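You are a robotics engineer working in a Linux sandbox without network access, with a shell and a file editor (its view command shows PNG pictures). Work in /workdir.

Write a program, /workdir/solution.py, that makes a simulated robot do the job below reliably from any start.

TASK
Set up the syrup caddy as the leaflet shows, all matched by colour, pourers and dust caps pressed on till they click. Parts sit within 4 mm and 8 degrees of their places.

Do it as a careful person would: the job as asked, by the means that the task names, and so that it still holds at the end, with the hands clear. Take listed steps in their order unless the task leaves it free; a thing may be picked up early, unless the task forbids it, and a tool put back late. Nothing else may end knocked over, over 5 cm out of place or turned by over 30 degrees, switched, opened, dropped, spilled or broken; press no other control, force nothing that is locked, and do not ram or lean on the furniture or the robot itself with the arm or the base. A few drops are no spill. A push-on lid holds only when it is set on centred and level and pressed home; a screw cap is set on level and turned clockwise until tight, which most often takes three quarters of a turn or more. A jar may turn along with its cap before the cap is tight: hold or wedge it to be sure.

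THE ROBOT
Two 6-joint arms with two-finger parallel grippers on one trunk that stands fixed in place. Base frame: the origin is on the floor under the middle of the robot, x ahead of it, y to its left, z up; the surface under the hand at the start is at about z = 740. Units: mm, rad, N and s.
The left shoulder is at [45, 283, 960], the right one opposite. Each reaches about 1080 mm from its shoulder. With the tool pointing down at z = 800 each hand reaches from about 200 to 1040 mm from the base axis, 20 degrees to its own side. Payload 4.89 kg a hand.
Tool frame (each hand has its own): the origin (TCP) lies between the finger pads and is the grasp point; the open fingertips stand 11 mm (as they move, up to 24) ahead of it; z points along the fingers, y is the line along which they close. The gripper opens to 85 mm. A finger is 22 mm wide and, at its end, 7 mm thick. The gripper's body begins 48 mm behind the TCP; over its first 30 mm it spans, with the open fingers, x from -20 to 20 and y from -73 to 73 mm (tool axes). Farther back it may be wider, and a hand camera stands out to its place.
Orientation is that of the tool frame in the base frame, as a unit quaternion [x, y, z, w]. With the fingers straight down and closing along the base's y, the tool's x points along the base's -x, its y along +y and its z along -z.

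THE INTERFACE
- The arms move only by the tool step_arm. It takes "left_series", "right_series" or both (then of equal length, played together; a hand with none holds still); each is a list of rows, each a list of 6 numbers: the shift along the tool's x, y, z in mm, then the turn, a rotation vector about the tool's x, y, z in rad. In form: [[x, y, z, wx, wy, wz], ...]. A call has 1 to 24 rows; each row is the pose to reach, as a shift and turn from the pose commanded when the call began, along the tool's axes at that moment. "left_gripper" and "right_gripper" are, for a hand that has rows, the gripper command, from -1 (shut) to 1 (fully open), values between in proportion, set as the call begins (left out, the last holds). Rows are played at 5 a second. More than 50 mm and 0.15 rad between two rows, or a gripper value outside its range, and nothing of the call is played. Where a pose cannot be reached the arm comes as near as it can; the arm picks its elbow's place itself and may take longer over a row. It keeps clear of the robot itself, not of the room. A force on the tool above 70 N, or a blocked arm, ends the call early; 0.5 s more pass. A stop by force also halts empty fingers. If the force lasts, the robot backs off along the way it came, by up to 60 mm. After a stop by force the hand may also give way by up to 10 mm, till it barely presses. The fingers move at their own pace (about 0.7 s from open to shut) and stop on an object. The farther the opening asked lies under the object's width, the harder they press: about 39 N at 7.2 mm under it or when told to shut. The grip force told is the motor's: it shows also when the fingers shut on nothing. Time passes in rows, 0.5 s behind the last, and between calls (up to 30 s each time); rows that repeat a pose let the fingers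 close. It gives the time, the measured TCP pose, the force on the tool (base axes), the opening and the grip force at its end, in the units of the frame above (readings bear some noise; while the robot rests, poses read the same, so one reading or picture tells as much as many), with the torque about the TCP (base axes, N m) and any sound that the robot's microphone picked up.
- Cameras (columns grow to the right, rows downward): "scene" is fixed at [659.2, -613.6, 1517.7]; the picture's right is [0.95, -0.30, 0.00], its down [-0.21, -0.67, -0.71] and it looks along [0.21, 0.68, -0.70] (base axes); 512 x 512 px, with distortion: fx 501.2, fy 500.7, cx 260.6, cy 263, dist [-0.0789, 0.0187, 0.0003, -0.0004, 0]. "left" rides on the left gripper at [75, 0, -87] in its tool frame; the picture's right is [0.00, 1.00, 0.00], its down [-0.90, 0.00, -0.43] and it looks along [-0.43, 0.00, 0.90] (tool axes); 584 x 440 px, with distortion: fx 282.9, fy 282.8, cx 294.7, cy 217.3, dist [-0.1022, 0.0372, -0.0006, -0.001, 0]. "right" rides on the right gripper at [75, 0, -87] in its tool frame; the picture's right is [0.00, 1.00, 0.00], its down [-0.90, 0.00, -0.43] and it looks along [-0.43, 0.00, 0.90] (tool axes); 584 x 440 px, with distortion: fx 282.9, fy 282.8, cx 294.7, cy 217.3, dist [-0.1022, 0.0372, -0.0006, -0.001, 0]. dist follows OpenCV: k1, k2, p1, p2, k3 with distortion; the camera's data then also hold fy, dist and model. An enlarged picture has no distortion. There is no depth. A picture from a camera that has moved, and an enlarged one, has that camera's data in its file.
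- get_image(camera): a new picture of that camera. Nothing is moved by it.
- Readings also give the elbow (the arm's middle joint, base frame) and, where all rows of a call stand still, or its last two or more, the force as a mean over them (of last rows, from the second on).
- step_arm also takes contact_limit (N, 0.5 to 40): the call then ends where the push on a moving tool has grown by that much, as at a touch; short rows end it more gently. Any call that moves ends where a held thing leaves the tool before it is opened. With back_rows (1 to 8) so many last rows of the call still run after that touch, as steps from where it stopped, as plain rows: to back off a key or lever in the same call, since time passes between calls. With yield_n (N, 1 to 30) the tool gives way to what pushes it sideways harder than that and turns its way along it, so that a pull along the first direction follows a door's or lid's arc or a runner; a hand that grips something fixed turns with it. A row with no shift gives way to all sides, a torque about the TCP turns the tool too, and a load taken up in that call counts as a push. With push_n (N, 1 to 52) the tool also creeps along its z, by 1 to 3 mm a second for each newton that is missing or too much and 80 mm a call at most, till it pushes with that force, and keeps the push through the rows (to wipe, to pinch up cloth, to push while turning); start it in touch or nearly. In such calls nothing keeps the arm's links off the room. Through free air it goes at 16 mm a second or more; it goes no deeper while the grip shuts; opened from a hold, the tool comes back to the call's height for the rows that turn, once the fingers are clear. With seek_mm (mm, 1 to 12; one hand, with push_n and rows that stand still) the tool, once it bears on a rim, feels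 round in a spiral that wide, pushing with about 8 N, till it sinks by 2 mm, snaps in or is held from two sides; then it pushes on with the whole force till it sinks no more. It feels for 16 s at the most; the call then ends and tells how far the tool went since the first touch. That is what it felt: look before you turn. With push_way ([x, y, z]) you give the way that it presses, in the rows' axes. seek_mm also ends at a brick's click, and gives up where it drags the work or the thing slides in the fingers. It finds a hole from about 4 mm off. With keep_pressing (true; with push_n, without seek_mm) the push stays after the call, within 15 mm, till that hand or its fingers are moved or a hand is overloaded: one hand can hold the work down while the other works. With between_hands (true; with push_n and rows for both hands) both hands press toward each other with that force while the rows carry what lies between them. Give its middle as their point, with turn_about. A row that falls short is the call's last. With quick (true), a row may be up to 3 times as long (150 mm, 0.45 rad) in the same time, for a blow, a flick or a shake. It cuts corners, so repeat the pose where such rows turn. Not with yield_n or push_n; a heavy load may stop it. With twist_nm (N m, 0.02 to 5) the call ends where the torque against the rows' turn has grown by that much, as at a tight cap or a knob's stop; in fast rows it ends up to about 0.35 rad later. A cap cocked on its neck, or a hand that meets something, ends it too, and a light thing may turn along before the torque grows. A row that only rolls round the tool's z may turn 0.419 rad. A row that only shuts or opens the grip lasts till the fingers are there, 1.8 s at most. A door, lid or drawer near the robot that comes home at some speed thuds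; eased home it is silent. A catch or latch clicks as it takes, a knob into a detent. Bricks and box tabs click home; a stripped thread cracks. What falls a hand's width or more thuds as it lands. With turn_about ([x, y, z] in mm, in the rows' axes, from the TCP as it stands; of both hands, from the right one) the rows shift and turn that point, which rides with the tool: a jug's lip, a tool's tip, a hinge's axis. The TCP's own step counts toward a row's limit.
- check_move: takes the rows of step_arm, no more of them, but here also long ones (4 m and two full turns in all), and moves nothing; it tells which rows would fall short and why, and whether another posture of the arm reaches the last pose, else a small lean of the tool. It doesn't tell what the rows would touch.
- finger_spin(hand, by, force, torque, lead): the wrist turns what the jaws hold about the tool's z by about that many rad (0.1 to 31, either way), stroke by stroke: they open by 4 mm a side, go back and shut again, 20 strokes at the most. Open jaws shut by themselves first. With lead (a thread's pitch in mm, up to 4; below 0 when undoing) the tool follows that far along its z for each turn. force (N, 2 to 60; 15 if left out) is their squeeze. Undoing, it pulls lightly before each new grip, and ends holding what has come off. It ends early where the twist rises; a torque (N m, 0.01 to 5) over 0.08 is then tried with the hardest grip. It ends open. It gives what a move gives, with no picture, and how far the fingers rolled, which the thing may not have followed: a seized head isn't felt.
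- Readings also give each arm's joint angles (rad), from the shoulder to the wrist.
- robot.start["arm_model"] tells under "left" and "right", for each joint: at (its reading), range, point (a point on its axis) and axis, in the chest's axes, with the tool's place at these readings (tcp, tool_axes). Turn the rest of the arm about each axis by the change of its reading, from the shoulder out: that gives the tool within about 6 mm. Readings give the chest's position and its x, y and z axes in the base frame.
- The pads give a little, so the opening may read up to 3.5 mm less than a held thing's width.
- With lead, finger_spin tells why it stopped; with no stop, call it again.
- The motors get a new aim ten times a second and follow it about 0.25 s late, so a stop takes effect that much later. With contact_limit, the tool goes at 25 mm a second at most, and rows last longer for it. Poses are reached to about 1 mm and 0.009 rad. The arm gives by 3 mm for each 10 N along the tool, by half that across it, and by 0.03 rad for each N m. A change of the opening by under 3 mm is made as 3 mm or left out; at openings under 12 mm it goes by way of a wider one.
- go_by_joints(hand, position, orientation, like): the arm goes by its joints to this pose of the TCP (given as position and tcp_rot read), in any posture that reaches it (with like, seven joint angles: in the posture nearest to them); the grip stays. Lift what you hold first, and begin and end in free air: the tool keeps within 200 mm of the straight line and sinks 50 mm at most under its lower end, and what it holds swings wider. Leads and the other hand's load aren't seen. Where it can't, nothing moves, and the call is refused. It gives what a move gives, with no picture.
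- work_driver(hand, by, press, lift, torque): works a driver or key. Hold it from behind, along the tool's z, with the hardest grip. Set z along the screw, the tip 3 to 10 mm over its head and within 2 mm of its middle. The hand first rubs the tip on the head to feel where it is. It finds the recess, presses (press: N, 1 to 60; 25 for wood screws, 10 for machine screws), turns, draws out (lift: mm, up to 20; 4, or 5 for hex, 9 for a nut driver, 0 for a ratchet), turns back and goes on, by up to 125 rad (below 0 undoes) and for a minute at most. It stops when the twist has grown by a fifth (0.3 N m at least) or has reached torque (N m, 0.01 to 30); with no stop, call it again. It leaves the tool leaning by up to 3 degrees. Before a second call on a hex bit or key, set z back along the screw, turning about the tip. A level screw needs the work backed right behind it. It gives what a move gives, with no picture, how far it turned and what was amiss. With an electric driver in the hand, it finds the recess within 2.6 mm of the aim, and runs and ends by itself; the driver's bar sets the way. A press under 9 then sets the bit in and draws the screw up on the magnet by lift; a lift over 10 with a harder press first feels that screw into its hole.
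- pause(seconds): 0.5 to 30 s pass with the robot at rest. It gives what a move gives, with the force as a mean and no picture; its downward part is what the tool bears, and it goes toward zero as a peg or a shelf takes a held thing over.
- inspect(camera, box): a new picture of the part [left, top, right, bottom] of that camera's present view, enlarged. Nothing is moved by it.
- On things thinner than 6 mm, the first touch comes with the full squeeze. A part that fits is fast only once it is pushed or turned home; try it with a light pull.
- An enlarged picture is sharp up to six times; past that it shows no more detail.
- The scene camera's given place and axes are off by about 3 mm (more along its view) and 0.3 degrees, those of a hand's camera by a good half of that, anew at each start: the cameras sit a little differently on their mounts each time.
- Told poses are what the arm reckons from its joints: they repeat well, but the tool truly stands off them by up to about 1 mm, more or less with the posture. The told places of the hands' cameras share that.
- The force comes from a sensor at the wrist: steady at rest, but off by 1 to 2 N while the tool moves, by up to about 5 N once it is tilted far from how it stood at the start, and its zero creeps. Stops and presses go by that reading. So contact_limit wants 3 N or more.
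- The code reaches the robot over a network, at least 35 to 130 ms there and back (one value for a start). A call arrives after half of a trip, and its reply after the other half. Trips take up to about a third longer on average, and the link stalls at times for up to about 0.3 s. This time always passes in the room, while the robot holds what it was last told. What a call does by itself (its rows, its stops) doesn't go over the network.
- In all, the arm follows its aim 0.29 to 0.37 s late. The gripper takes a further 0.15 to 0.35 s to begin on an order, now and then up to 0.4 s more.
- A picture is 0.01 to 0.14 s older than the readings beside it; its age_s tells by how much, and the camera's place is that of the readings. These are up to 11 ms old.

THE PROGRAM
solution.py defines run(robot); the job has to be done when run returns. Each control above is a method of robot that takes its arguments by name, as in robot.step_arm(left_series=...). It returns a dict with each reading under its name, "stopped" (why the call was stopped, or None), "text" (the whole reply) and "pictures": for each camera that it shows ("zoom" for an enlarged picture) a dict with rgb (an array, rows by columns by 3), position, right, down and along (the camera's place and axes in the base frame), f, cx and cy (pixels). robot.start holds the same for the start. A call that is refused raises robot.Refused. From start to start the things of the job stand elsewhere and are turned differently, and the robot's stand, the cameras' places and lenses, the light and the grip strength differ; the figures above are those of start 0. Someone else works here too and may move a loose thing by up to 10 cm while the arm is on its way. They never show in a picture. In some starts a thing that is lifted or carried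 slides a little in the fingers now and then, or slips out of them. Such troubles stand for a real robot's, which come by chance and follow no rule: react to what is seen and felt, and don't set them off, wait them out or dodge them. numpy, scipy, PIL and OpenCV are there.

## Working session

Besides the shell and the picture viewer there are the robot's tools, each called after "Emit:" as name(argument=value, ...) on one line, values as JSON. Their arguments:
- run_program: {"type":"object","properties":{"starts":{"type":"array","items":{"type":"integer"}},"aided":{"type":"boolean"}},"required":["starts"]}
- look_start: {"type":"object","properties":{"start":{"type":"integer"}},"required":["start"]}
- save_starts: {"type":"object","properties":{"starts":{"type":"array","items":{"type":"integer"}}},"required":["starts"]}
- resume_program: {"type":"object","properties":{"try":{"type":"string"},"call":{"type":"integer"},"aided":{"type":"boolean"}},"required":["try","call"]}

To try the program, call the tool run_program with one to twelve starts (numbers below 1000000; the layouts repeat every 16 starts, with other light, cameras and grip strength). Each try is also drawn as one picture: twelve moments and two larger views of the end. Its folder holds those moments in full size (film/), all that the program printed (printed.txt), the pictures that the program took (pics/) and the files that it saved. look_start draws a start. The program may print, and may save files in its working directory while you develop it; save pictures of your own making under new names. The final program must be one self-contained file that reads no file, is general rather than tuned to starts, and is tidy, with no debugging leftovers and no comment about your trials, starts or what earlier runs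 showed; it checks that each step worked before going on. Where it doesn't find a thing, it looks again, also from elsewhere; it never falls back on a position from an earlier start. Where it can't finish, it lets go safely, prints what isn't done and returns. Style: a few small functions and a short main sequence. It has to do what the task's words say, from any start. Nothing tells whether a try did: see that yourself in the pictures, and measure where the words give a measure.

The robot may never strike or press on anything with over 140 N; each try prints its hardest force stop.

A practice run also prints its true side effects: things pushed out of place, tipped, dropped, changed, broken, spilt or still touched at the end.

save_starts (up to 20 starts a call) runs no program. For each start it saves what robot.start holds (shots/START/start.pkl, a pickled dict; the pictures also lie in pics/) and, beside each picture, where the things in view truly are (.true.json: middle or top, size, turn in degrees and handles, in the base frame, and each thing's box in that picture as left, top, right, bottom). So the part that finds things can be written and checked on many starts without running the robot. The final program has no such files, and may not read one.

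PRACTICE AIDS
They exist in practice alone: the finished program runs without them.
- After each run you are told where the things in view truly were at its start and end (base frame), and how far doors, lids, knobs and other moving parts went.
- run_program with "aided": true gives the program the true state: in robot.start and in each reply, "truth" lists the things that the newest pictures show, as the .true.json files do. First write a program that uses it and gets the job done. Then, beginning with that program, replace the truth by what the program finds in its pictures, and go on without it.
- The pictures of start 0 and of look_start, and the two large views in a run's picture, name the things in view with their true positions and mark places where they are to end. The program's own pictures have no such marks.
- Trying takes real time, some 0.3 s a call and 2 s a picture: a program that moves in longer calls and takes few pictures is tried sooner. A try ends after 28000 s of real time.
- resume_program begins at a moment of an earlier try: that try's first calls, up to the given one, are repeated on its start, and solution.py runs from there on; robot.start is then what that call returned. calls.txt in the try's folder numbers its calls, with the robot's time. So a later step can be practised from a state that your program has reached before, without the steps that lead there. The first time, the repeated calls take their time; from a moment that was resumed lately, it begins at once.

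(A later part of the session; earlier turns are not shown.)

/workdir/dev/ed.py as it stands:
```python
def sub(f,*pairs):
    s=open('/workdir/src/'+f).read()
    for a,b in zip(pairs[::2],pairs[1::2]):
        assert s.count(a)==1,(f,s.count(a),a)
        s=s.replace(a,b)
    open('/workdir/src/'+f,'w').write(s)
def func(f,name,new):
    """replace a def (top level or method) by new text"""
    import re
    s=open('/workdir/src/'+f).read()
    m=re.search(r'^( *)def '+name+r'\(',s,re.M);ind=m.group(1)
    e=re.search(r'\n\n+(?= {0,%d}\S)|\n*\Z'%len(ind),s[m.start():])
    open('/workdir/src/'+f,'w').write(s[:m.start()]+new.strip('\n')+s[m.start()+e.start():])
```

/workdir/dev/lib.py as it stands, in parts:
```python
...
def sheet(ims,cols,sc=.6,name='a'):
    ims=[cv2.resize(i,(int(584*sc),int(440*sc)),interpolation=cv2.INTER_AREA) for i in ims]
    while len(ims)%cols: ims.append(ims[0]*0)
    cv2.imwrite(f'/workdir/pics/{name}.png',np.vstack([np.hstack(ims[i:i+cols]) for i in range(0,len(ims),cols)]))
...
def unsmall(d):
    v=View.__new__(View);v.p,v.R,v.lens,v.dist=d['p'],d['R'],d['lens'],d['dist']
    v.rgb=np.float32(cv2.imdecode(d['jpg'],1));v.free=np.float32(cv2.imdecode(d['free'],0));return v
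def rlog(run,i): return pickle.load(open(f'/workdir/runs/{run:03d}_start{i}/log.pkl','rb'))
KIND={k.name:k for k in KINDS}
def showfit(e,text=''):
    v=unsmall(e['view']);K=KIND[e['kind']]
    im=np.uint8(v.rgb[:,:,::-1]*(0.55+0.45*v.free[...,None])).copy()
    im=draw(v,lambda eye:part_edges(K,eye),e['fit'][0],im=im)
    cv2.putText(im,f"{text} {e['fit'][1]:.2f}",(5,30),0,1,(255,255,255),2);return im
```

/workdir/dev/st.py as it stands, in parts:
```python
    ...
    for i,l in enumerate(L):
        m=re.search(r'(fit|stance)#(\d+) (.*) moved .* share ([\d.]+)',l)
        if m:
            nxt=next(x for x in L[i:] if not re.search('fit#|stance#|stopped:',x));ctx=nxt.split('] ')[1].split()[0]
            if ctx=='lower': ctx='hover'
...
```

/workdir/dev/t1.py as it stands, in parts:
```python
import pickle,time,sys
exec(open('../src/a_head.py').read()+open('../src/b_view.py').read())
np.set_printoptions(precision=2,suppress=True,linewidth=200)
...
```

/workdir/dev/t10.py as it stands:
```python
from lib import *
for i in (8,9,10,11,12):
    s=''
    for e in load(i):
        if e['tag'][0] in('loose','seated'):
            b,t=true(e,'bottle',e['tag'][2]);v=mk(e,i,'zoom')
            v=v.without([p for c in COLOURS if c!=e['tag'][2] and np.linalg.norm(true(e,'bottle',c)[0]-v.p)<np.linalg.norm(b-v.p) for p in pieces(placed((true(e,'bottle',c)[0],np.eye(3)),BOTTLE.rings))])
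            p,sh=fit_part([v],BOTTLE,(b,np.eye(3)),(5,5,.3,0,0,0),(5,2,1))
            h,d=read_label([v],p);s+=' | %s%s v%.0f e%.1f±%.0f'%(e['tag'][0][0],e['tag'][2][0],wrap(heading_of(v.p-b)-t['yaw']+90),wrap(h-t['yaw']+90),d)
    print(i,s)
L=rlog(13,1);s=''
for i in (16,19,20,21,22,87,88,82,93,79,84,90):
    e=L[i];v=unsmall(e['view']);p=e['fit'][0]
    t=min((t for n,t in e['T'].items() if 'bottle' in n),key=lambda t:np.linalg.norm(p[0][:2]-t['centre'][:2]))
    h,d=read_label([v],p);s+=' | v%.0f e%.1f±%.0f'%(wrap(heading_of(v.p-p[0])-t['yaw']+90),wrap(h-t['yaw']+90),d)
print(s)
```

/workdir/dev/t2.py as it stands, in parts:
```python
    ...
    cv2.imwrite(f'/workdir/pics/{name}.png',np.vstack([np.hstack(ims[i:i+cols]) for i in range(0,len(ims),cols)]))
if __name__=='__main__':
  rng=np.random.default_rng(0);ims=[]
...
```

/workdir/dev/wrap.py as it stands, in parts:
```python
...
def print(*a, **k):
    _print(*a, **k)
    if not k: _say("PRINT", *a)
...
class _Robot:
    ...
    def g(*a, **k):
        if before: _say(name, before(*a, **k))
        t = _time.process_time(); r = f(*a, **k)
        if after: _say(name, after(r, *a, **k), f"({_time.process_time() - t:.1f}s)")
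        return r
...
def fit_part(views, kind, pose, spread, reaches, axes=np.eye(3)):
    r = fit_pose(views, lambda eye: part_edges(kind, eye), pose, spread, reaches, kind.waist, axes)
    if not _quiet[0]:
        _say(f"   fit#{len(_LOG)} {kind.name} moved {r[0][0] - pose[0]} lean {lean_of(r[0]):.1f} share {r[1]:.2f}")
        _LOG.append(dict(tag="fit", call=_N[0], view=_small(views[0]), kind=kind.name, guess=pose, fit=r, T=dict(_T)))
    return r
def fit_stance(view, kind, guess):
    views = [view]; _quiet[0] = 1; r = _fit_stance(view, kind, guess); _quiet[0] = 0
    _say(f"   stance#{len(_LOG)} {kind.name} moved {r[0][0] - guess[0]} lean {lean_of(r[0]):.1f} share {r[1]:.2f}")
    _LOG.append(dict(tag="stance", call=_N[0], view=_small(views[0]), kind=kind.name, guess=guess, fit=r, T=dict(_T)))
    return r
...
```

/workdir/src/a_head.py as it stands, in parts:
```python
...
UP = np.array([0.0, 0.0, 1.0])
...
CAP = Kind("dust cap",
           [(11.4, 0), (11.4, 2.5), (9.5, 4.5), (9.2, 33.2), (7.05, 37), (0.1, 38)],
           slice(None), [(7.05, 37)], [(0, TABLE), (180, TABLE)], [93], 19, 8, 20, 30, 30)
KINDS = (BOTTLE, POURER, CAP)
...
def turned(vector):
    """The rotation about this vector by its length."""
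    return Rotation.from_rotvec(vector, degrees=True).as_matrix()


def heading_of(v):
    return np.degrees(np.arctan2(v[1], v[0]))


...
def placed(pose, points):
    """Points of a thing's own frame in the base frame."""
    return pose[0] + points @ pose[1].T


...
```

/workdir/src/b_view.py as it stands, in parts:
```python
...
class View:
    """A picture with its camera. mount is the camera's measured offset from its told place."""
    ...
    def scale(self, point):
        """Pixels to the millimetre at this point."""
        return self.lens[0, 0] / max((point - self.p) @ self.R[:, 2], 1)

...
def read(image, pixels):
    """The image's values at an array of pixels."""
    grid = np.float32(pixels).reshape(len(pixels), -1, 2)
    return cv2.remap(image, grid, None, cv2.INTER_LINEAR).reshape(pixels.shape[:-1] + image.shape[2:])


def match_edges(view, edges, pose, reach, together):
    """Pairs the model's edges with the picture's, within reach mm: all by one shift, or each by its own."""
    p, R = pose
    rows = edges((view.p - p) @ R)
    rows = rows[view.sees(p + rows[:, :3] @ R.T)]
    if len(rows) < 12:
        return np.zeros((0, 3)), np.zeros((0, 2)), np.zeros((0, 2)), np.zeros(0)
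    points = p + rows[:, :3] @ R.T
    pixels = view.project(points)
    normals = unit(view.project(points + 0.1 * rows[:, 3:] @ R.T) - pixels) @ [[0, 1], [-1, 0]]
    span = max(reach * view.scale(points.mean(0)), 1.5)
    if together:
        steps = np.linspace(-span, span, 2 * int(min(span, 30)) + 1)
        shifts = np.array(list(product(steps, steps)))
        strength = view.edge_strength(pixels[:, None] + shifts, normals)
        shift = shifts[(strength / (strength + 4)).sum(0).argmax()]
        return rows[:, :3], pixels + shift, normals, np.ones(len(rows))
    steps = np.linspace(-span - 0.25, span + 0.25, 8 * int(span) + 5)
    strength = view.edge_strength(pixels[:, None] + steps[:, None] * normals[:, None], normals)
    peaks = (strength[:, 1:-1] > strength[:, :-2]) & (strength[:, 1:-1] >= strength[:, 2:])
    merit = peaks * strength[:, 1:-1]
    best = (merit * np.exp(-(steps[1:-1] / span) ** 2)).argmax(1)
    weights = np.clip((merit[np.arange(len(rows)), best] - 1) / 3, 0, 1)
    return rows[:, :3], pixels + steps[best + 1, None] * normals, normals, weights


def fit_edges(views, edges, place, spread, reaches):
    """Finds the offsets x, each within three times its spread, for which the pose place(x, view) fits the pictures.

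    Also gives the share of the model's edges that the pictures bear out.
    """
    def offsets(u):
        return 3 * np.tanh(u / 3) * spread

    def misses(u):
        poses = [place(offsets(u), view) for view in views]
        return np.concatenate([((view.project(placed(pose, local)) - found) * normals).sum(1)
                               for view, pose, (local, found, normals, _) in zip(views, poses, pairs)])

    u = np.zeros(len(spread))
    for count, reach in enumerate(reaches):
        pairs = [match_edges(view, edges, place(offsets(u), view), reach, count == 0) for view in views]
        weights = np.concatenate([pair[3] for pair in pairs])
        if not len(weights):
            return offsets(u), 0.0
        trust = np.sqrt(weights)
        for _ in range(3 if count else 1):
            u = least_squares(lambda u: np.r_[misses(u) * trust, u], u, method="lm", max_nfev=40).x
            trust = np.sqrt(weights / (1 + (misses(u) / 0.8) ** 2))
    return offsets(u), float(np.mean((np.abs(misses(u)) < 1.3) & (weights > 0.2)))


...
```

```bash
cd /workdir; cat > dev/sf.py <<'EOF'
exec(open('/workdir/dev/lib.py').read())
ims=[]
for a in sys.argv[1:]:
    r,rest=a.split('/');s,i=rest.split('#');ims.append(showfit(rlog(int(r),int(s))[int(i)],a))
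cols=min(len(ims),3 if len(ims)<7 else 4)
sheet(ims,cols,{1:1.5,2:1,3:.75,4:.6}[cols])
EOF
python3 dev/sf.py 16/5#96 16/5#78 16/5#79 16/5#80 16/5#109 16/0#119 16/2#106 16/4#63 16/2#89 16/4#43 16/1#29 16/1#116; grep -h -B14 -A12 "lower left 23" runs/016_start*/dev.txt | cut -c1-170; grep -A22 "stance#78" runs/016_start5/dev.txt | cut -c1-170
```

```text
[52 t=62] advance ---- the yellow bottle
[56 t=76]    fit#14 bottle moved [ 0.3 -0.2  0. ] lean 0.0 share 0.83
[56 t=76] read_label -176.0 doubt 1.0 (0.0s)
[56 t=76] label_turn the yellow bottle -27.3 [914.7 361.7 799. ] lean 0.0 err [-0.3 -0.3  0. ] yaw -85.0 caddy -113.0 (0.1s)
[56 t=76] plan_move the yellow bottle to [825.5  22.1 750. ] ease 1.00 left [908.4 358.9 867.4  24.   40. ] [818.6  22.5 877.4  -3.3  40. ] (0.3s)
[60 t=82]    stance#15 bottle moved [-0.6  0.7  0.4] lean 0.0 share 1.00
[62 t=86] lower left 0.4 (0.0s)
[63 t=88] pick_up the yellow bottle w 27.6 [914.1 362.3 799.5] lean 0.0 err [-0.9 -0.7  0.5] yaw -85.0 (0.1s)
[63 t=88] insert 
[63 t=88] plan_route 27 rows, z 882..912 (0.3s)
[66 t=96]    fit#16 bottle moved [0.1 0.4 0.4] lean 0.4 share 0.95
[66 t=96] straighten 39.91 from 39.77 [742.8  42.2 846.9] lean 0.4 err [-0.2  0.2  0.9] yaw -113.0 (0.1s)
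[68 t=96] measure_seat [825.4  22.5 750. ] (0.1s)
[72 t=103]     step_arm stopped: stopped in row 4 (left hand): the force on the tool changed by as much as was asked; the commanded pose now lies on the row's line, as fa
[72 t=103] lower left 23.2 (0.0s)
[74 t=106]    fit#17 bottle moved [ 0.2  0.1 -0.1] lean 0.6 share 0.97
[74 t=106] straighten 39.84 from 39.88 [742.9  40.8 847.5] lean 0.6 err [-0.1 -0.2  0.5] yaw -112.0 (0.1s)
[76 t=106] measure_seat [825.3  22.5 750. ] (0.1s)
[80 t=113] lower left 2.1 (0.0s)
[85 t=121]    fit#18 bottle moved [ 0.4 -1.3 -0.2] lean 0.0 share 0.68
[85 t=121] read_label 158.0 doubt 0.0 (0.0s)
[85 t=121] label_turn the yellow bottle -1.4 [825.7  21.2 808.8] lean 0.0 err [-0.3 -0.8 -0.2] yaw -112.0 caddy -113.0 (0.1s)
[85 t=121] advance the yellow bottle done True [825.7  21.2 808.8] lean 0.0 err [-0.3 -0.8 -0.2] yaw -112.0 (1.4s)
[90 t=128] survey  (0.7s)
[90 t=128] advance ---- the purple bottle
[94 t=136]    fit#20 bottle moved [ 0.3 -0.2 -0.2] lean 0.0 share 0.80
[94 t=136] read_label -173.5 doubt 0.5 (0.0s)
[282 t=505]    stance#78 dust cap moved [ 0.7 -0.2  0.2] lean 0.0 share 0.59
[284 t=510] lower left -0.0 (0.0s)
[285 t=512] pick_up the blue dust cap w 18.8 [812.1 -90.9 759.3] lean 0.0 err [0.1 0.1 0.3] yaw -110.0 (0.2s)
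[285 t=512] insert 
[285 t=512] plan_route 14 rows, z 788..788 (0.2s)
[288 t=519]    fit#79 dust cap moved [-3.7 -1.7  2.4] lean 5.2 share 0.32
[288 t=519]    fit#80 dust cap moved [-0.3 -2.1 -1. ] lean 2.5 share 0.67
[288 t=519]    fit#81 dust cap moved [ 1.3 -0.8 -4. ] lean 3.1 share 0.36
[288 t=519]    fit#82 dust cap moved [ 5.8 -2.1  1.8] lean 15.8 share 0.48
[288 t=519]    fit#83 dust cap moved [-1.  -1.7  0.3] lean 6.9 share 0.34
[288 t=519]    fit#84 dust cap moved [ 1.4 -1.4 -8.4] lean 0.8 share 0.34
[288 t=519]    fit#85 dust cap moved [-0.3 -2.   4.1] lean 2.6 share 0.64
[288 t=519]    fit#86 dust cap moved [ 1.  -1.2 -1.1] lean 4.2 share 0.31
[288 t=519]    fit#87 dust cap moved [-0.5 -2.2 -3.1] lean 11.9 share 0.35
[288 t=519]    fit#88 dust cap moved [ 3.  -1.8  8.1] lean 11.5 share 0.39
[288 t=519]    fit#89 dust cap moved [ 4.  -1.8 -5.1] lean 3.7 share 0.35
[288 t=519]    fit#90 dust cap moved [ 0.5 -2.   8.8] lean 3.6 share 0.53
[288 t=519]    fit#91 dust cap moved [ 0.8 -1.9  7.4] lean 1.6 share 0.45
[288 t=519]    fit#92 dust cap moved [-0.2 -2.2  0.7] lean 12.3 share 0.37
[288 t=519]    fit#93 dust cap moved [ 2.9 -2.   6.6] lean 6.5 share 0.35
[288 t=519] straighten 37.41 from 39.78 [829.9  88.4 944.4] lean 2.5 err [ 0.9 -1.6 -0.6] yaw -92.0 (1.1s)
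[289 t=519]    fit#94 pourer moved [0.2 0.3 0. ] lean 0.0 share 0.74
[289 t=519] measure_seat [914.7  96.1 882.2] (0.1s)
```

View /workdir/pics/a.png

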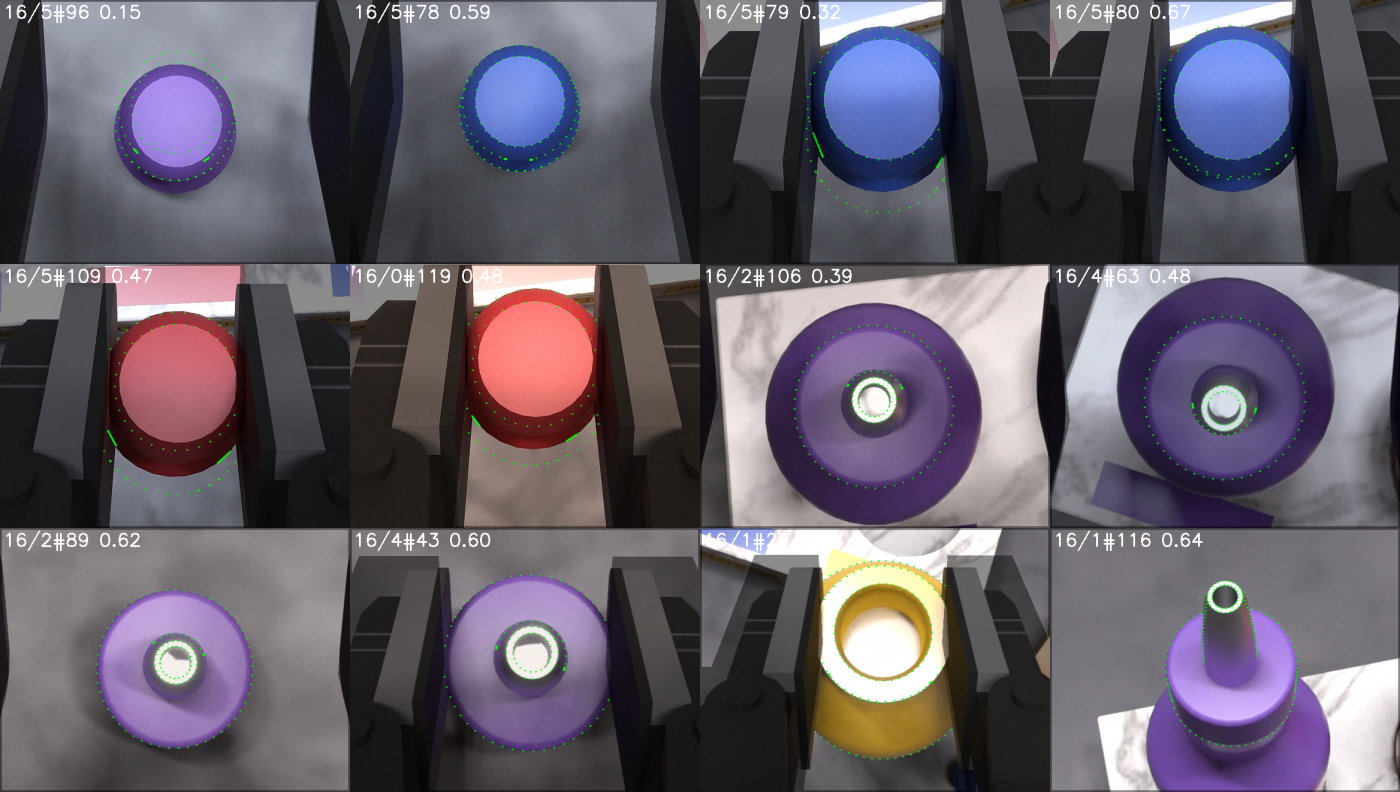

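```bash
cd /workdir/dev; cat > t12.py <<'EOF'
from lib import *
import re,collections
def shrink(v,p,lim):
    f=min(1,lim/v.scale(p));
    if f==1: return v
    w=View.__new__(View);w.p,w.R,w.dist=v.p,v.R,v.dist
    size=(int(584*f),int(440*f));fx,fy=size[0]/584,size[1]/440
    w.rgb=cv2.resize(v.rgb,size,interpolation=cv2.INTER_AREA);w.free=cv2.resize(v.free,size,interpolation=cv2.INTER_AREA)
    w.lens=v.lens.copy();w.lens[0]*=fx;w.lens[1]*=fy;w.lens[0,2]+=fx/2-.5;w.lens[1,2]+=fy/2-.5
    return w
if __name__=='__main__':
  R=collections.defaultdict(list)
  for s in (0,2,4,5):
    L=rlog(16,s);txt=open(f'../runs/016_start{s}/dev.txt').read().split('\n')
    for i,l in enumerate(txt):
        m=re.search(r'(fit|stance)#(\d+)',l)
        if not m or 'fit#' in txt[i-1]: continue
        ctx=next(x for x in txt[i:] if not re.search('fit#|stance#|stopped:',x)).split('] ')[1].split()[0]
        if ctx in('find','read_label'): continue
        e=L[int(m[2])];K=KIND[e['kind']];v=unsmall(e['view']);g=e['guess']
        for lim in (99,7,5,3.5):
            w=shrink(v,placed(g,K.waist*UP),lim)
            if ctx=='straighten':
                ax=turned(heading_of(v.R[:,0])*UP+90*UP);p,sh=fit_part([w],K,g,(5,3,4,.3,3,0),(5,2,1,.5,.3),ax)
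                d=np.r_[(p[0]-g[0])@ax,np.degrees((p[1][:,2]@ax)[0])]
            elif ctx=='measure_seat': p,sh=fit_part([w],K,g,(5,5,0,0,0,0),(6,2,1,.5));d=np.r_[p[0]-e['fit'][0][0],0]
            else: p,sh=fit_stance(w,K,g);d=np.r_[p[0]-e['fit'][0][0],0]
            R[ctx.replace('PRINT','lower'),K.name,lim].append((sh,*d,s))
  for k,v in sorted(R.items()):
    v=np.array(v);print(k,len(v),'share',np.sort(v[:,0])[[0,1,len(v)//2]],'mean',v[:,1:5].mean(0),'sd',v[:,1:5].std(0))
  for K in KINDS: print(K.name,np.array(R['straighten',K.name,5]).round(1)[:,[5,1,2,3,4]].tolist())
EOF
python3 t12.py
```

```text
('advance', 'dust cap', 3.5) 2 share [0.78 0.91 0.91] mean [ 0.17  0.04 -0.62  0.  ] sd [0.02 0.02 0.03 0.  ]
('advance', 'dust cap', 5) 2 share [0.85 0.94 0.94] mean [ 0.17  0.03 -0.51  0.  ] sd [0.01 0.01 0.07 0.  ]
('advance', 'dust cap', 7) 2 share [0.5 0.9 0.9] mean [ 0.23  0.01 -0.54  0.  ] sd [0.07 0.   0.1  0.  ]
('advance', 'dust cap', 99) 2 share [0.77 0.83 0.83] mean [ 0.   -0.   -0.02  0.  ] sd [0.   0.   0.01 0.  ]
('advance', 'pourer', 3.5) 4 share [0.53 0.56 0.6 ] mean [0.18 0.02 0.56 0.  ] sd [0.02 0.1  0.08 0.  ]
('advance', 'pourer', 5) 4 share [0.52 0.55 0.57] mean [0.16 0.02 0.22 0.  ] sd [0.02 0.08 0.11 0.  ]
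('advance', 'pourer', 7) 4 share [0.39 0.42 0.47] mean [0.15 0.01 0.09 0.  ] sd [0.01 0.05 0.09 0.  ]
('advance', 'pourer', 99) 4 share [0.45 0.46 0.54] mean [ 0.01 -0.01  0.06  0.  ] sd [0.02 0.01 0.05 0.  ]
('lower', 'bottle', 3.5) 15 share [0.88 0.96 0.98] mean [ 0.2   0.08 -0.59  0.  ] sd [0.01 0.05 0.09 0.  ]
('lower', 'bottle', 5) 15 share [0.84 0.9  0.95] mean [ 0.2   0.08 -0.48  0.  ] sd [0.01 0.05 0.03 0.  ]
('lower', 'bottle', 7) 15 share [0.84 0.92 0.96] mean [0.   0.   0.03 0.  ] sd [0.01 0.01 0.04 0.  ]
('lower', 'bottle', 99) 15 share [0.84 0.92 0.96] mean [0.   0.   0.03 0.  ] sd [0.01 0.01 0.04 0.  ]
('lower', 'dust cap', 3.5) 13 share [0.7  0.74 0.86] mean [ 0.02 -0.06 -0.32  0.  ] sd [0.5  0.19 0.19 0.  ]
('lower', 'dust cap', 5) 13 share [0.67 0.77 0.88] mean [ 0.01 -0.06 -0.34  0.  ] sd [0.52 0.2  0.17 0.  ]
('lower', 'dust cap', 7) 13 share [0.69 0.77 0.88] mean [ 0.01 -0.06 -0.37  0.  ] sd [0.52 0.2  0.18 0.  ]
('lower', 'dust cap', 99) 13 share [0.16 0.6  0.85] mean [-0.   -0.   -0.02  0.  ] sd [0.01 0.01 0.03 0.  ]
('lower', 'pourer', 3.5) 17 share [0.55 0.72 0.89] mean [ 0.11 -0.07  0.36  0.  ] sd [0.09 0.09 1.48 0.  ]
('lower', 'pourer', 5) 17 share [0.74 0.74 0.83] mean [ 0.14 -0.08 -0.18  0.  ] sd [0.04 0.08 0.14 0.  ]
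('lower', 'pourer', 7) 17 share [0.62 0.65 0.73] mean [ 0.14 -0.08 -0.25  0.  ] sd [0.03 0.08 0.1  0.  ]
('lower', 'pourer', 99) 17 share [0.59 0.6  0.7 ] mean [0.   0.   0.01 0.  ] sd [0.   0.01 0.04 0.  ]
('measure_seat', 'bottle', 3.5) 14 share [0.71 0.72 0.77] mean [ 0.21 -0.    0.    0.  ] sd [0.02 0.04 0.   0.  ]
('measure_seat', 'bottle', 5) 14 share [0.68 0.7  0.75] mean [ 0. -0.  0.  0.] sd [0. 0. 0. 0.]
('measure_seat', 'bottle', 7) 14 share [0.68 0.7  0.75] mean [ 0. -0.  0.  0.] sd [0. 0. 0. 0.]
('measure_seat', 'bottle', 99) 14 share [0.68 0.7  0.75] mean [ 0. -0.  0.  0.] sd [0. 0. 0. 0.]
('measure_seat', 'pourer', 3.5) 12 share [0.81 0.83 0.85] mean [0.13 0.02 0.   0.  ] sd [0.03 0.02 0.   0.  ]
('measure_seat', 'pourer', 5) 12 share [0.7  0.75 0.81] mean [0.11 0.01 0.   0.  ] sd [0.03 0.02 0.   0.  ]
('measure_seat', 'pourer', 7) 12 share [0.62 0.64 0.72] mean [0.06 0.   0.   0.  ] sd [0.05 0.01 0.   0.  ]
('measure_seat', 'pourer', 99) 12 share [0.64 0.68 0.74] mean [-0.  0.  0.  0.] sd [0. 0. 0. 0.]
('straighten', 'bottle', 3.5) 15 share [0.84 0.84 0.89] mean [ 0.59  0.1  -0.73 -0.03] sd [0.3  0.5  0.28 0.35]
('straighten', 'bottle', 5) 15 share [0.74 0.8  0.87] mean [ 0.44  0.14 -0.66  0.04] sd [0.23 0.49 0.27 0.33]
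('straighten', 'bottle', 7) 15 share [0.84 0.85 0.92] mean [-0.08  0.16 -0.13  0.2 ] sd [0.23 0.4  0.26 0.33]
('straighten', 'bottle', 99) 15 share [0.84 0.85 0.92] mean [-0.08  0.16 -0.13  0.2 ] sd [0.23 0.4  0.26 0.33]
('straighten', 'dust cap', 3.5) 12 share [0.54 0.58 0.84] mean [-0.42 -0.39  0.71  0.74] sd [1.14 0.69 2.55 1.26]
('straighten', 'dust cap', 5) 12 share [0.51 0.54 0.88] mean [-0.71 -0.38  0.81  1.22] sd [1.28 0.71 2.92 1.59]
('straighten', 'dust cap', 7) 12 share [0.49 0.51 0.9 ] mean [-0.62 -0.34  1.35  0.95] sd [1.18 0.67 3.38 1.2 ]
('straighten', 'dust cap', 99) 12 share [0.31 0.43 0.88] mean [-0.73 -0.38  0.94  1.13] sd [1.24 0.7  2.81 1.53]
('straighten', 'pourer', 3.5) 17 share [0.63 0.82 0.85] mean [ 0.15 -0.4  -0.78  0.06] sd [0.6  0.77 1.86 0.49]
('straighten', 'pourer', 5) 17 share [0.65 0.7  0.77] mean [ 0.24 -0.41 -0.4   0.01] sd [0.37 0.76 0.79 0.34]
('straighten', 'pourer', 7) 17 share [0.63 0.63 0.68] mean [ 0.25 -0.4  -0.4   0.03] sd [0.26 0.76 0.48 0.33]
('straighten', 'pourer', 99) 17 share [0.58 0.62 0.69] mean [ 0.03 -0.4   0.1   0.11] sd [0.2  0.75 0.36 0.33]
bottle [[0.0, -0.1, -0.4, -0.6, 0.3], [0.0, 0.3, 0.2, -1.0, 0.5], [0.0, 0.6, -0.1, -0.5, 0.2], [2.0, 0.8, 0.6, -0.8, -0.5], [2.0, 0.5, -0.2, -1.0, -0.2], [2.0, 0.7, 0.1, -0.8, 0.2], [2.0, 0.2, 0.7, -0.8, -0.1], [4.0, 0.2, 0.4, -0.7, 0.0], [4.0, 0.6, 0.2, -0.9, 0.2], [4.0, 0.4, 1.2, -0.5, 0.2], [4.0, 0.8, -0.1, -0.9, -0.2], [5.0, 0.5, 0.7, -0.4, 0.3], [5.0, 0.4, -0.6, -0.9, 0.5], [5.0, 0.3, 0.1, -0.2, -0.4], [5.0, 0.3, -0.6, -0.1, -0.6]]
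pourer [[0.0, 0.4, 0.6, -0.3, 0.3], [0.0, -1.0, -0.2, -3.3, 0.6], [0.0, 0.2, -0.3, -0.2, -0.4], [0.0, 0.3, -1.0, -0.4, -0.2], [2.0, 0.1, 0.7, -0.0, -0.3], [2.0, 0.5, -0.1, -0.1, -0.1], [2.0, 0.7, -0.0, 0.4, 0.5], [2.0, -0.1, 0.3, -0.3, 0.5], [4.0, 0.4, -0.7, -0.6, 0.4], [4.0, 0.4, -0.4, 0.1, -0.1], [4.0, 0.5, -0.5, -0.4, -0.0], [4.0, 0.2, 0.3, -0.8, -0.2], [4.0, 0.3, -0.4, 0.1, -0.1], [5.0, 0.5, -2.6, -0.1, -0.3], [5.0, 0.2, -0.9, -0.6, -0.6], [5.0, 0.5, -0.3, -0.1, 0.3], [5.0, 0.1, -1.3, -0.1, -0.1]]
dust cap [[0.0, -0.2, -0.1, -1.0, -0.1], [0.0, 0.8, -0.5, -1.6, 0.6], [0.0, -2.0, -0.3, 6.2, 2.5], [2.0, -0.1, 0.4, -1.0, -0.1], [4.0, -0.1, 0.5, -1.2, -0.1], [4.0, 0.0, 0.5, -0.8, 0.2], [4.0, 0.6, -0.3, -1.0, 0.5], [4.0, 0.1, -0.4, -0.9, 0.3], [5.0, -2.9, -1.7, 4.7, 3.4], [5.0, 0.2, -0.6, -0.6, 0.2], [5.0, -2.8, -1.8, 0.7, 4.8], [5.0, -2.1, -0.2, 6.3, 2.5]]
```

```bash
cd /workdir/dev; cat > t13.py <<'EOF'
from lib import *
ims=[]
for s,i in ((0,119),(5,79),(5,109),(0,115),(4,92),(0,111)):
    e=dict(rlog(16,s)[i]);e['fit']=(e['guess'],0);im=showfit(e,f'{s}#{i}');ims.append(im[:,90:-90])
cv2.imwrite('../pics/a.png',np.vstack([np.hstack(ims[:3]),np.hstack(ims[3:])]))
EOF
python3 t13.py; grep -h "fit_mount" ../runs/016_start5/dev.txt
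```

```text
[21 t=35] fit_mount [0.97, 2.41, -1.56, -0.12, -0.15, -0.02] [899.6 134.  774. ] 11.58 share 0.99 true [900.0, 135.0, 757.0] -78.0 (0.4s)
[34 t=56] fit_mount [0.07, 0.55, -0.89, 0.21, -0.16, -0.19] [899.  134.5 774. ] 11.52 share 1.00 true [900.0, 135.0, 757.0] -78.0 (0.4s)
```

View /workdir/pics/a.png

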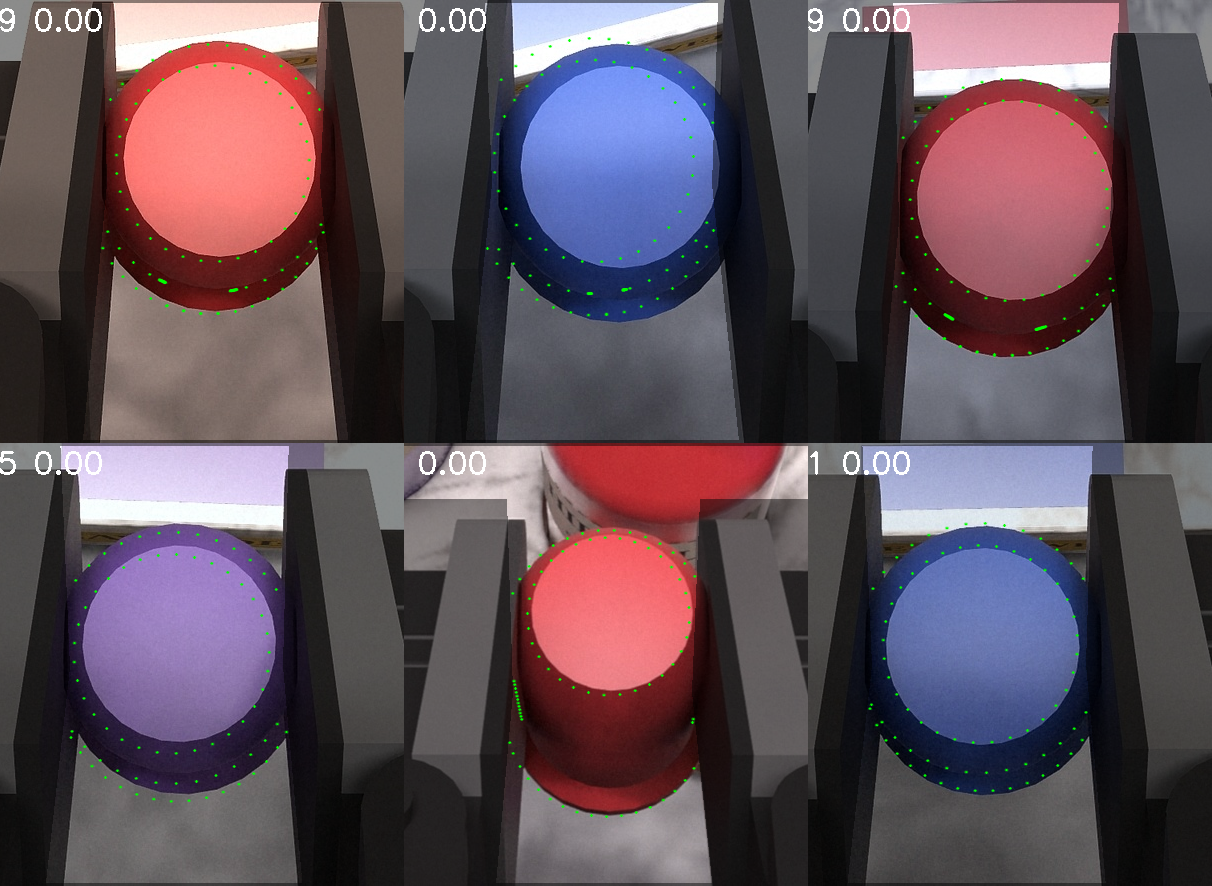

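```bash
cd /workdir/dev; cat > t13.py <<'EOF'
from lib import *
import lib
ims=[]
for s,i in ((0,119),(5,79),(5,109)):
    e=dict(rlog(16,s)[i]);v=unsmall(e['view']);g=e['guess'];K=CAP
    ax=turned(heading_of(v.R[:,0])*UP+90*UP)
    for n in range(1,5):
        p,sh=fit_part([v],K,g,(5,3,4,.3,3,0),(5,2,1,.5,.3)[:n],ax)
        print(s,i,n,(p[0]-g[0])@ax,np.degrees((p[1][:,2]@ax)[:2]),sh)
        e['fit']=(p,sh);ims.append(showfit(e))
sheet(ims,4,.6)
EOF
python3 t13.py; python3 -c "import scipy;print(scipy.__version__)"
```

```text
0 119 1 [ 0.38 -0.58  0.11] [0.03 0.08] 1.0
0 119 2 [-1.18 -0.36  5.52] [ 1.17 -0.16] 0.11403508771929824
0 119 3 [-2.02 -0.2   5.93] [ 2.48 -0.32] 0.2743362831858407
0 119 4 [-2.27 -0.19  6.67] [ 2.68 -0.33] 0.43243243243243246
5 79 1 [-0.58 -2.3  -0.15] [0.61 1.22] 1.0
5 79 2 [-2.29 -2.43  4.47] [2.14 1.03] 0.12280701754385964
5 79 3 [-3.09 -1.99  3.9 ] [3.8  0.55] 0.21739130434782608
5 79 4 [-3.8  -1.69  2.91] [ 5.34 -0.03] 0.26605504587155965
5 109 1 [ 0.   -0.39 -0.  ] [0.49 0.04] 1.0
5 109 2 [-1.14 -0.3   5.19] [ 1.16 -0.13] 0.10619469026548672
5 109 3 [-1.9  -0.29  6.08] [ 2.18 -0.24] 0.14018691588785046
5 109 4 [-2.48  0.    6.86] [ 2.94 -0.65] 0.4766355140186916
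1.16.1
```

View /workdir/pics/a.png

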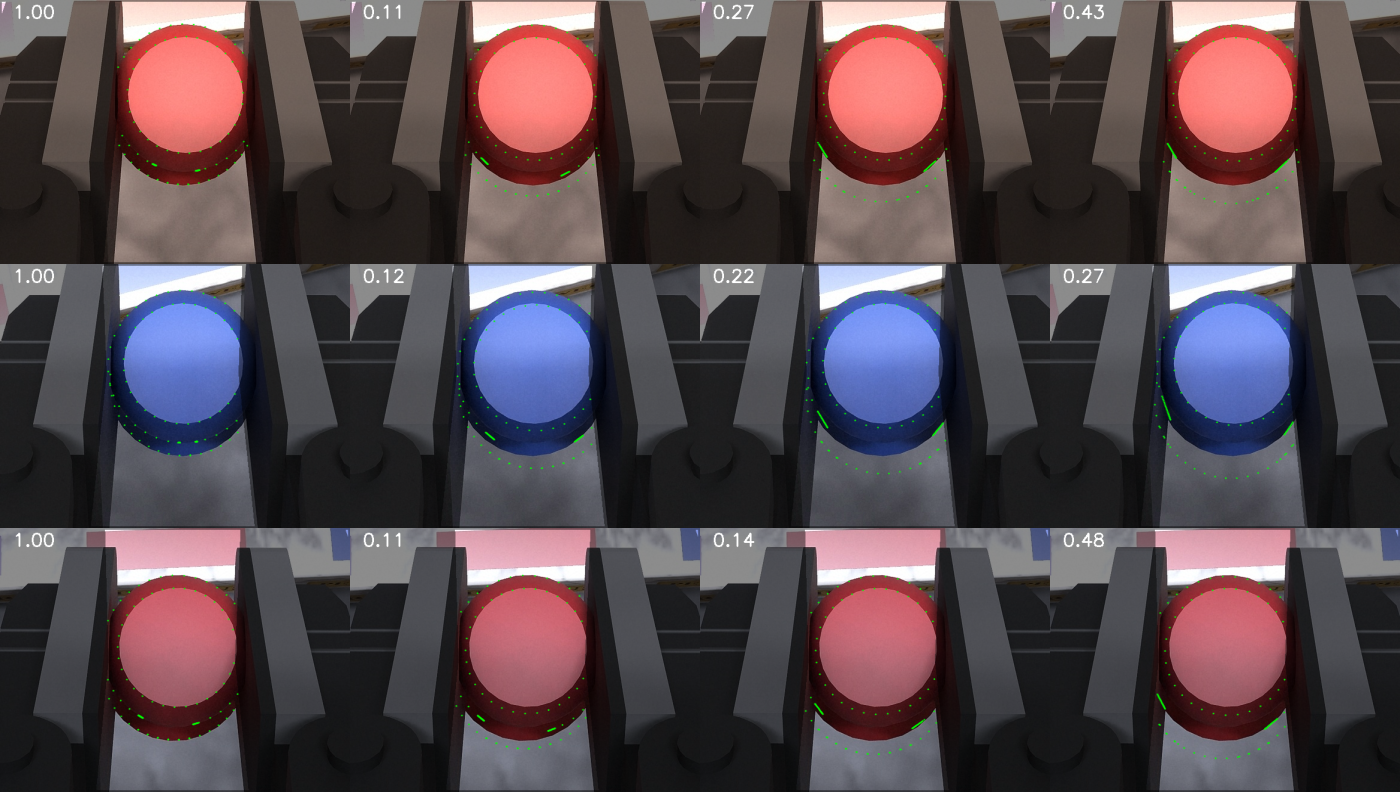

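```bash
cd /workdir/dev; python3 - <<'EOF'
from ed import *
sub('b_view.py',"best = (merit * np.exp(-(steps[1:-1] / span) ** 2)).argmax(1)","best = (merit / (merit + 4) * np.exp(-(steps[1:-1] / span) ** 2)).argmax(1)",
"""        trust = np.sqrt(weights)
        for _ in range(3 if count else 1):
            u = least_squares(lambda u: np.r_[misses(u) * trust, u], u, method="lm", max_nfev=40).x
            trust = np.sqrt(weights / (1 + (misses(u) / 0.8) ** 2))
""","""        for tolerance in (2, 1, 0.8) if count else (np.inf,):
            trust = np.sqrt(weights / (1 + (misses(u) / tolerance) ** 2))
            u = least_squares(lambda u: np.r_[misses(u) * trust, u], u, method="lm", max_nfev=40).x
""")
EOF
sed -i 's/(99,7,5,3.5)/(99,7,5)/' t12.py; python3 t12.py | grep -v "^bottle\|^pourer\|measure_seat', 'bottle"; python3 t10.py | tail -2
```

```text
('advance', 'dust cap', 5) 2 share [0.86 0.94 0.94] mean [ 0.17  0.03 -0.51  0.  ] sd [0.01 0.01 0.08 0.  ]
('advance', 'dust cap', 7) 2 share [0.88 0.9  0.9 ] mean [ 0.16  0.03 -0.4   0.  ] sd [0.   0.01 0.05 0.  ]
('advance', 'dust cap', 99) 2 share [0.79 0.83 0.83] mean [ 0.   -0.   -0.02  0.  ] sd [0.   0.   0.01 0.  ]
('advance', 'pourer', 5) 4 share [0.61 0.61 0.63] mean [0.18 0.01 0.17 0.  ] sd [0.04 0.09 0.06 0.  ]
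('advance', 'pourer', 7) 4 share [0.48 0.49 0.5 ] mean [ 0.16 -0.    0.04  0.  ] sd [0.02 0.06 0.03 0.  ]
('advance', 'pourer', 99) 4 share [0.46 0.51 0.53] mean [ 0.01 -0.01  0.06  0.  ] sd [0.02 0.01 0.03 0.  ]
('lower', 'bottle', 5) 15 share [0.85 0.91 0.95] mean [ 0.2   0.08 -0.46  0.  ] sd [0.02 0.05 0.04 0.  ]
('lower', 'bottle', 7) 15 share [0.86 0.92 0.96] mean [-0.    0.    0.05  0.  ] sd [0.01 0.01 0.03 0.  ]
('lower', 'bottle', 99) 15 share [0.86 0.92 0.96] mean [-0.    0.    0.05  0.  ] sd [0.01 0.01 0.03 0.  ]
('lower', 'dust cap', 5) 13 share [0.75 0.77 0.89] mean [ 0.02 -0.06 -0.36  0.  ] sd [0.52 0.2  0.19 0.  ]
('lower', 'dust cap', 7) 13 share [0.68 0.79 0.88] mean [ 0.01 -0.06 -0.36  0.  ] sd [0.52 0.2  0.17 0.  ]
('lower', 'dust cap', 99) 13 share [0.61 0.71 0.85] mean [-0.15 -0.06  0.03  0.  ] sd [0.53 0.21 0.16 0.  ]
('lower', 'pourer', 5) 17 share [0.73 0.75 0.84] mean [ 0.14 -0.08 -0.18  0.  ] sd [0.03 0.09 0.15 0.  ]
('lower', 'pourer', 7) 17 share [0.63 0.66 0.73] mean [ 0.14 -0.08 -0.25  0.  ] sd [0.03 0.08 0.11 0.  ]
('lower', 'pourer', 99) 17 share [0.59 0.62 0.72] mean [ 0.   -0.01  0.04  0.  ] sd [0.01 0.02 0.05 0.  ]
('measure_seat', 'pourer', 5) 12 share [0.72 0.75 0.82] mean [0.11 0.01 0.   0.  ] sd [0.02 0.01 0.   0.  ]
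('measure_seat', 'pourer', 7) 12 share [0.63 0.67 0.74] mean [0.05 0.   0.   0.  ] sd [0.05 0.01 0.   0.  ]
('measure_seat', 'pourer', 99) 12 share [0.69 0.7  0.74] mean [-0.  0.  0.  0.] sd [0.   0.01 0.   0.  ]
('straighten', 'bottle', 5) 15 share [0.81 0.82 0.86] mean [ 0.5   0.13 -0.6   0.01] sd [0.27 0.53 0.28 0.33]
('straighten', 'bottle', 7) 15 share [0.84 0.84 0.92] mean [-0.07  0.14 -0.1   0.19] sd [0.21 0.4  0.27 0.33]
('straighten', 'bottle', 99) 15 share [0.84 0.84 0.92] mean [-0.07  0.14 -0.1   0.19] sd [0.21 0.4  0.27 0.33]
('straighten', 'dust cap', 5) 12 share [0.74 0.82 0.93] mean [ 0.13 -0.42 -1.    0.26] sd [0.33 0.71 0.26 0.27]
('straighten', 'dust cap', 7) 12 share [0.76 0.84 0.93] mean [ 0.13 -0.41 -0.97  0.25] sd [0.34 0.7  0.27 0.29]
('straighten', 'dust cap', 99) 12 share [0.84 0.84 0.92] mean [-0.08 -0.42 -0.52  0.39] sd [0.31 0.7  0.3  0.3 ]
('straighten', 'pourer', 5) 17 share [0.69 0.69 0.77] mean [ 0.29 -0.41 -0.3  -0.01] sd [0.22 0.76 0.36 0.32]
('straighten', 'pourer', 7) 17 share [0.62 0.63 0.69] mean [ 0.26 -0.41 -0.39  0.03] sd [0.23 0.76 0.37 0.32]
('straighten', 'pourer', 99) 17 share [0.58 0.62 0.69] mean [ 0.03 -0.39  0.05  0.12] sd [0.2  0.75 0.36 0.32]
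dust cap [[0.0, -0.2, -0.1, -1.0, -0.1], [0.0, 0.8, -0.5, -1.6, 0.6], [0.0, 0.5, -0.6, -1.2, 0.1], [2.0, -0.1, 0.5, -1.0, -0.1], [4.0, -0.1, 0.5, -1.2, -0.1], [4.0, 0.0, 0.5, -0.7, 0.1], [4.0, 0.6, -0.3, -1.1, 0.5], [4.0, 0.1, -0.4, -0.9, 0.3], [5.0, -0.4, -1.9, -0.8, 0.5], [5.0, 0.2, -0.6, -0.6, 0.2], [5.0, 0.0, -1.6, -1.2, 0.5], [5.0, 0.1, -0.3, -0.7, 0.6]]
12  | lp v64 e-1.0±0 | lr v25 e1.0±0 | lb v46 e0.5±0 | ly v56 e0.0±0 | sr v47 e-0.0±0 | sr v46 e-0.0±0 | sb v46 e-0.5±0 | sb v42 e-0.0±0 | sy v24 e0.5±0
 | v45 e0.0±0 | v45 e-0.0±0 | v29 e-0.0±1 | v9 e-1.5±2 | v-11 e-20.0±21 | v7 e8.0±11 | v-13 e-0.5±2 | v30 e0.5±0 | v29 e1.0±0 | v55 e0.0±0 | v57 e-0.0±0 | v89 e-1.0±0
```

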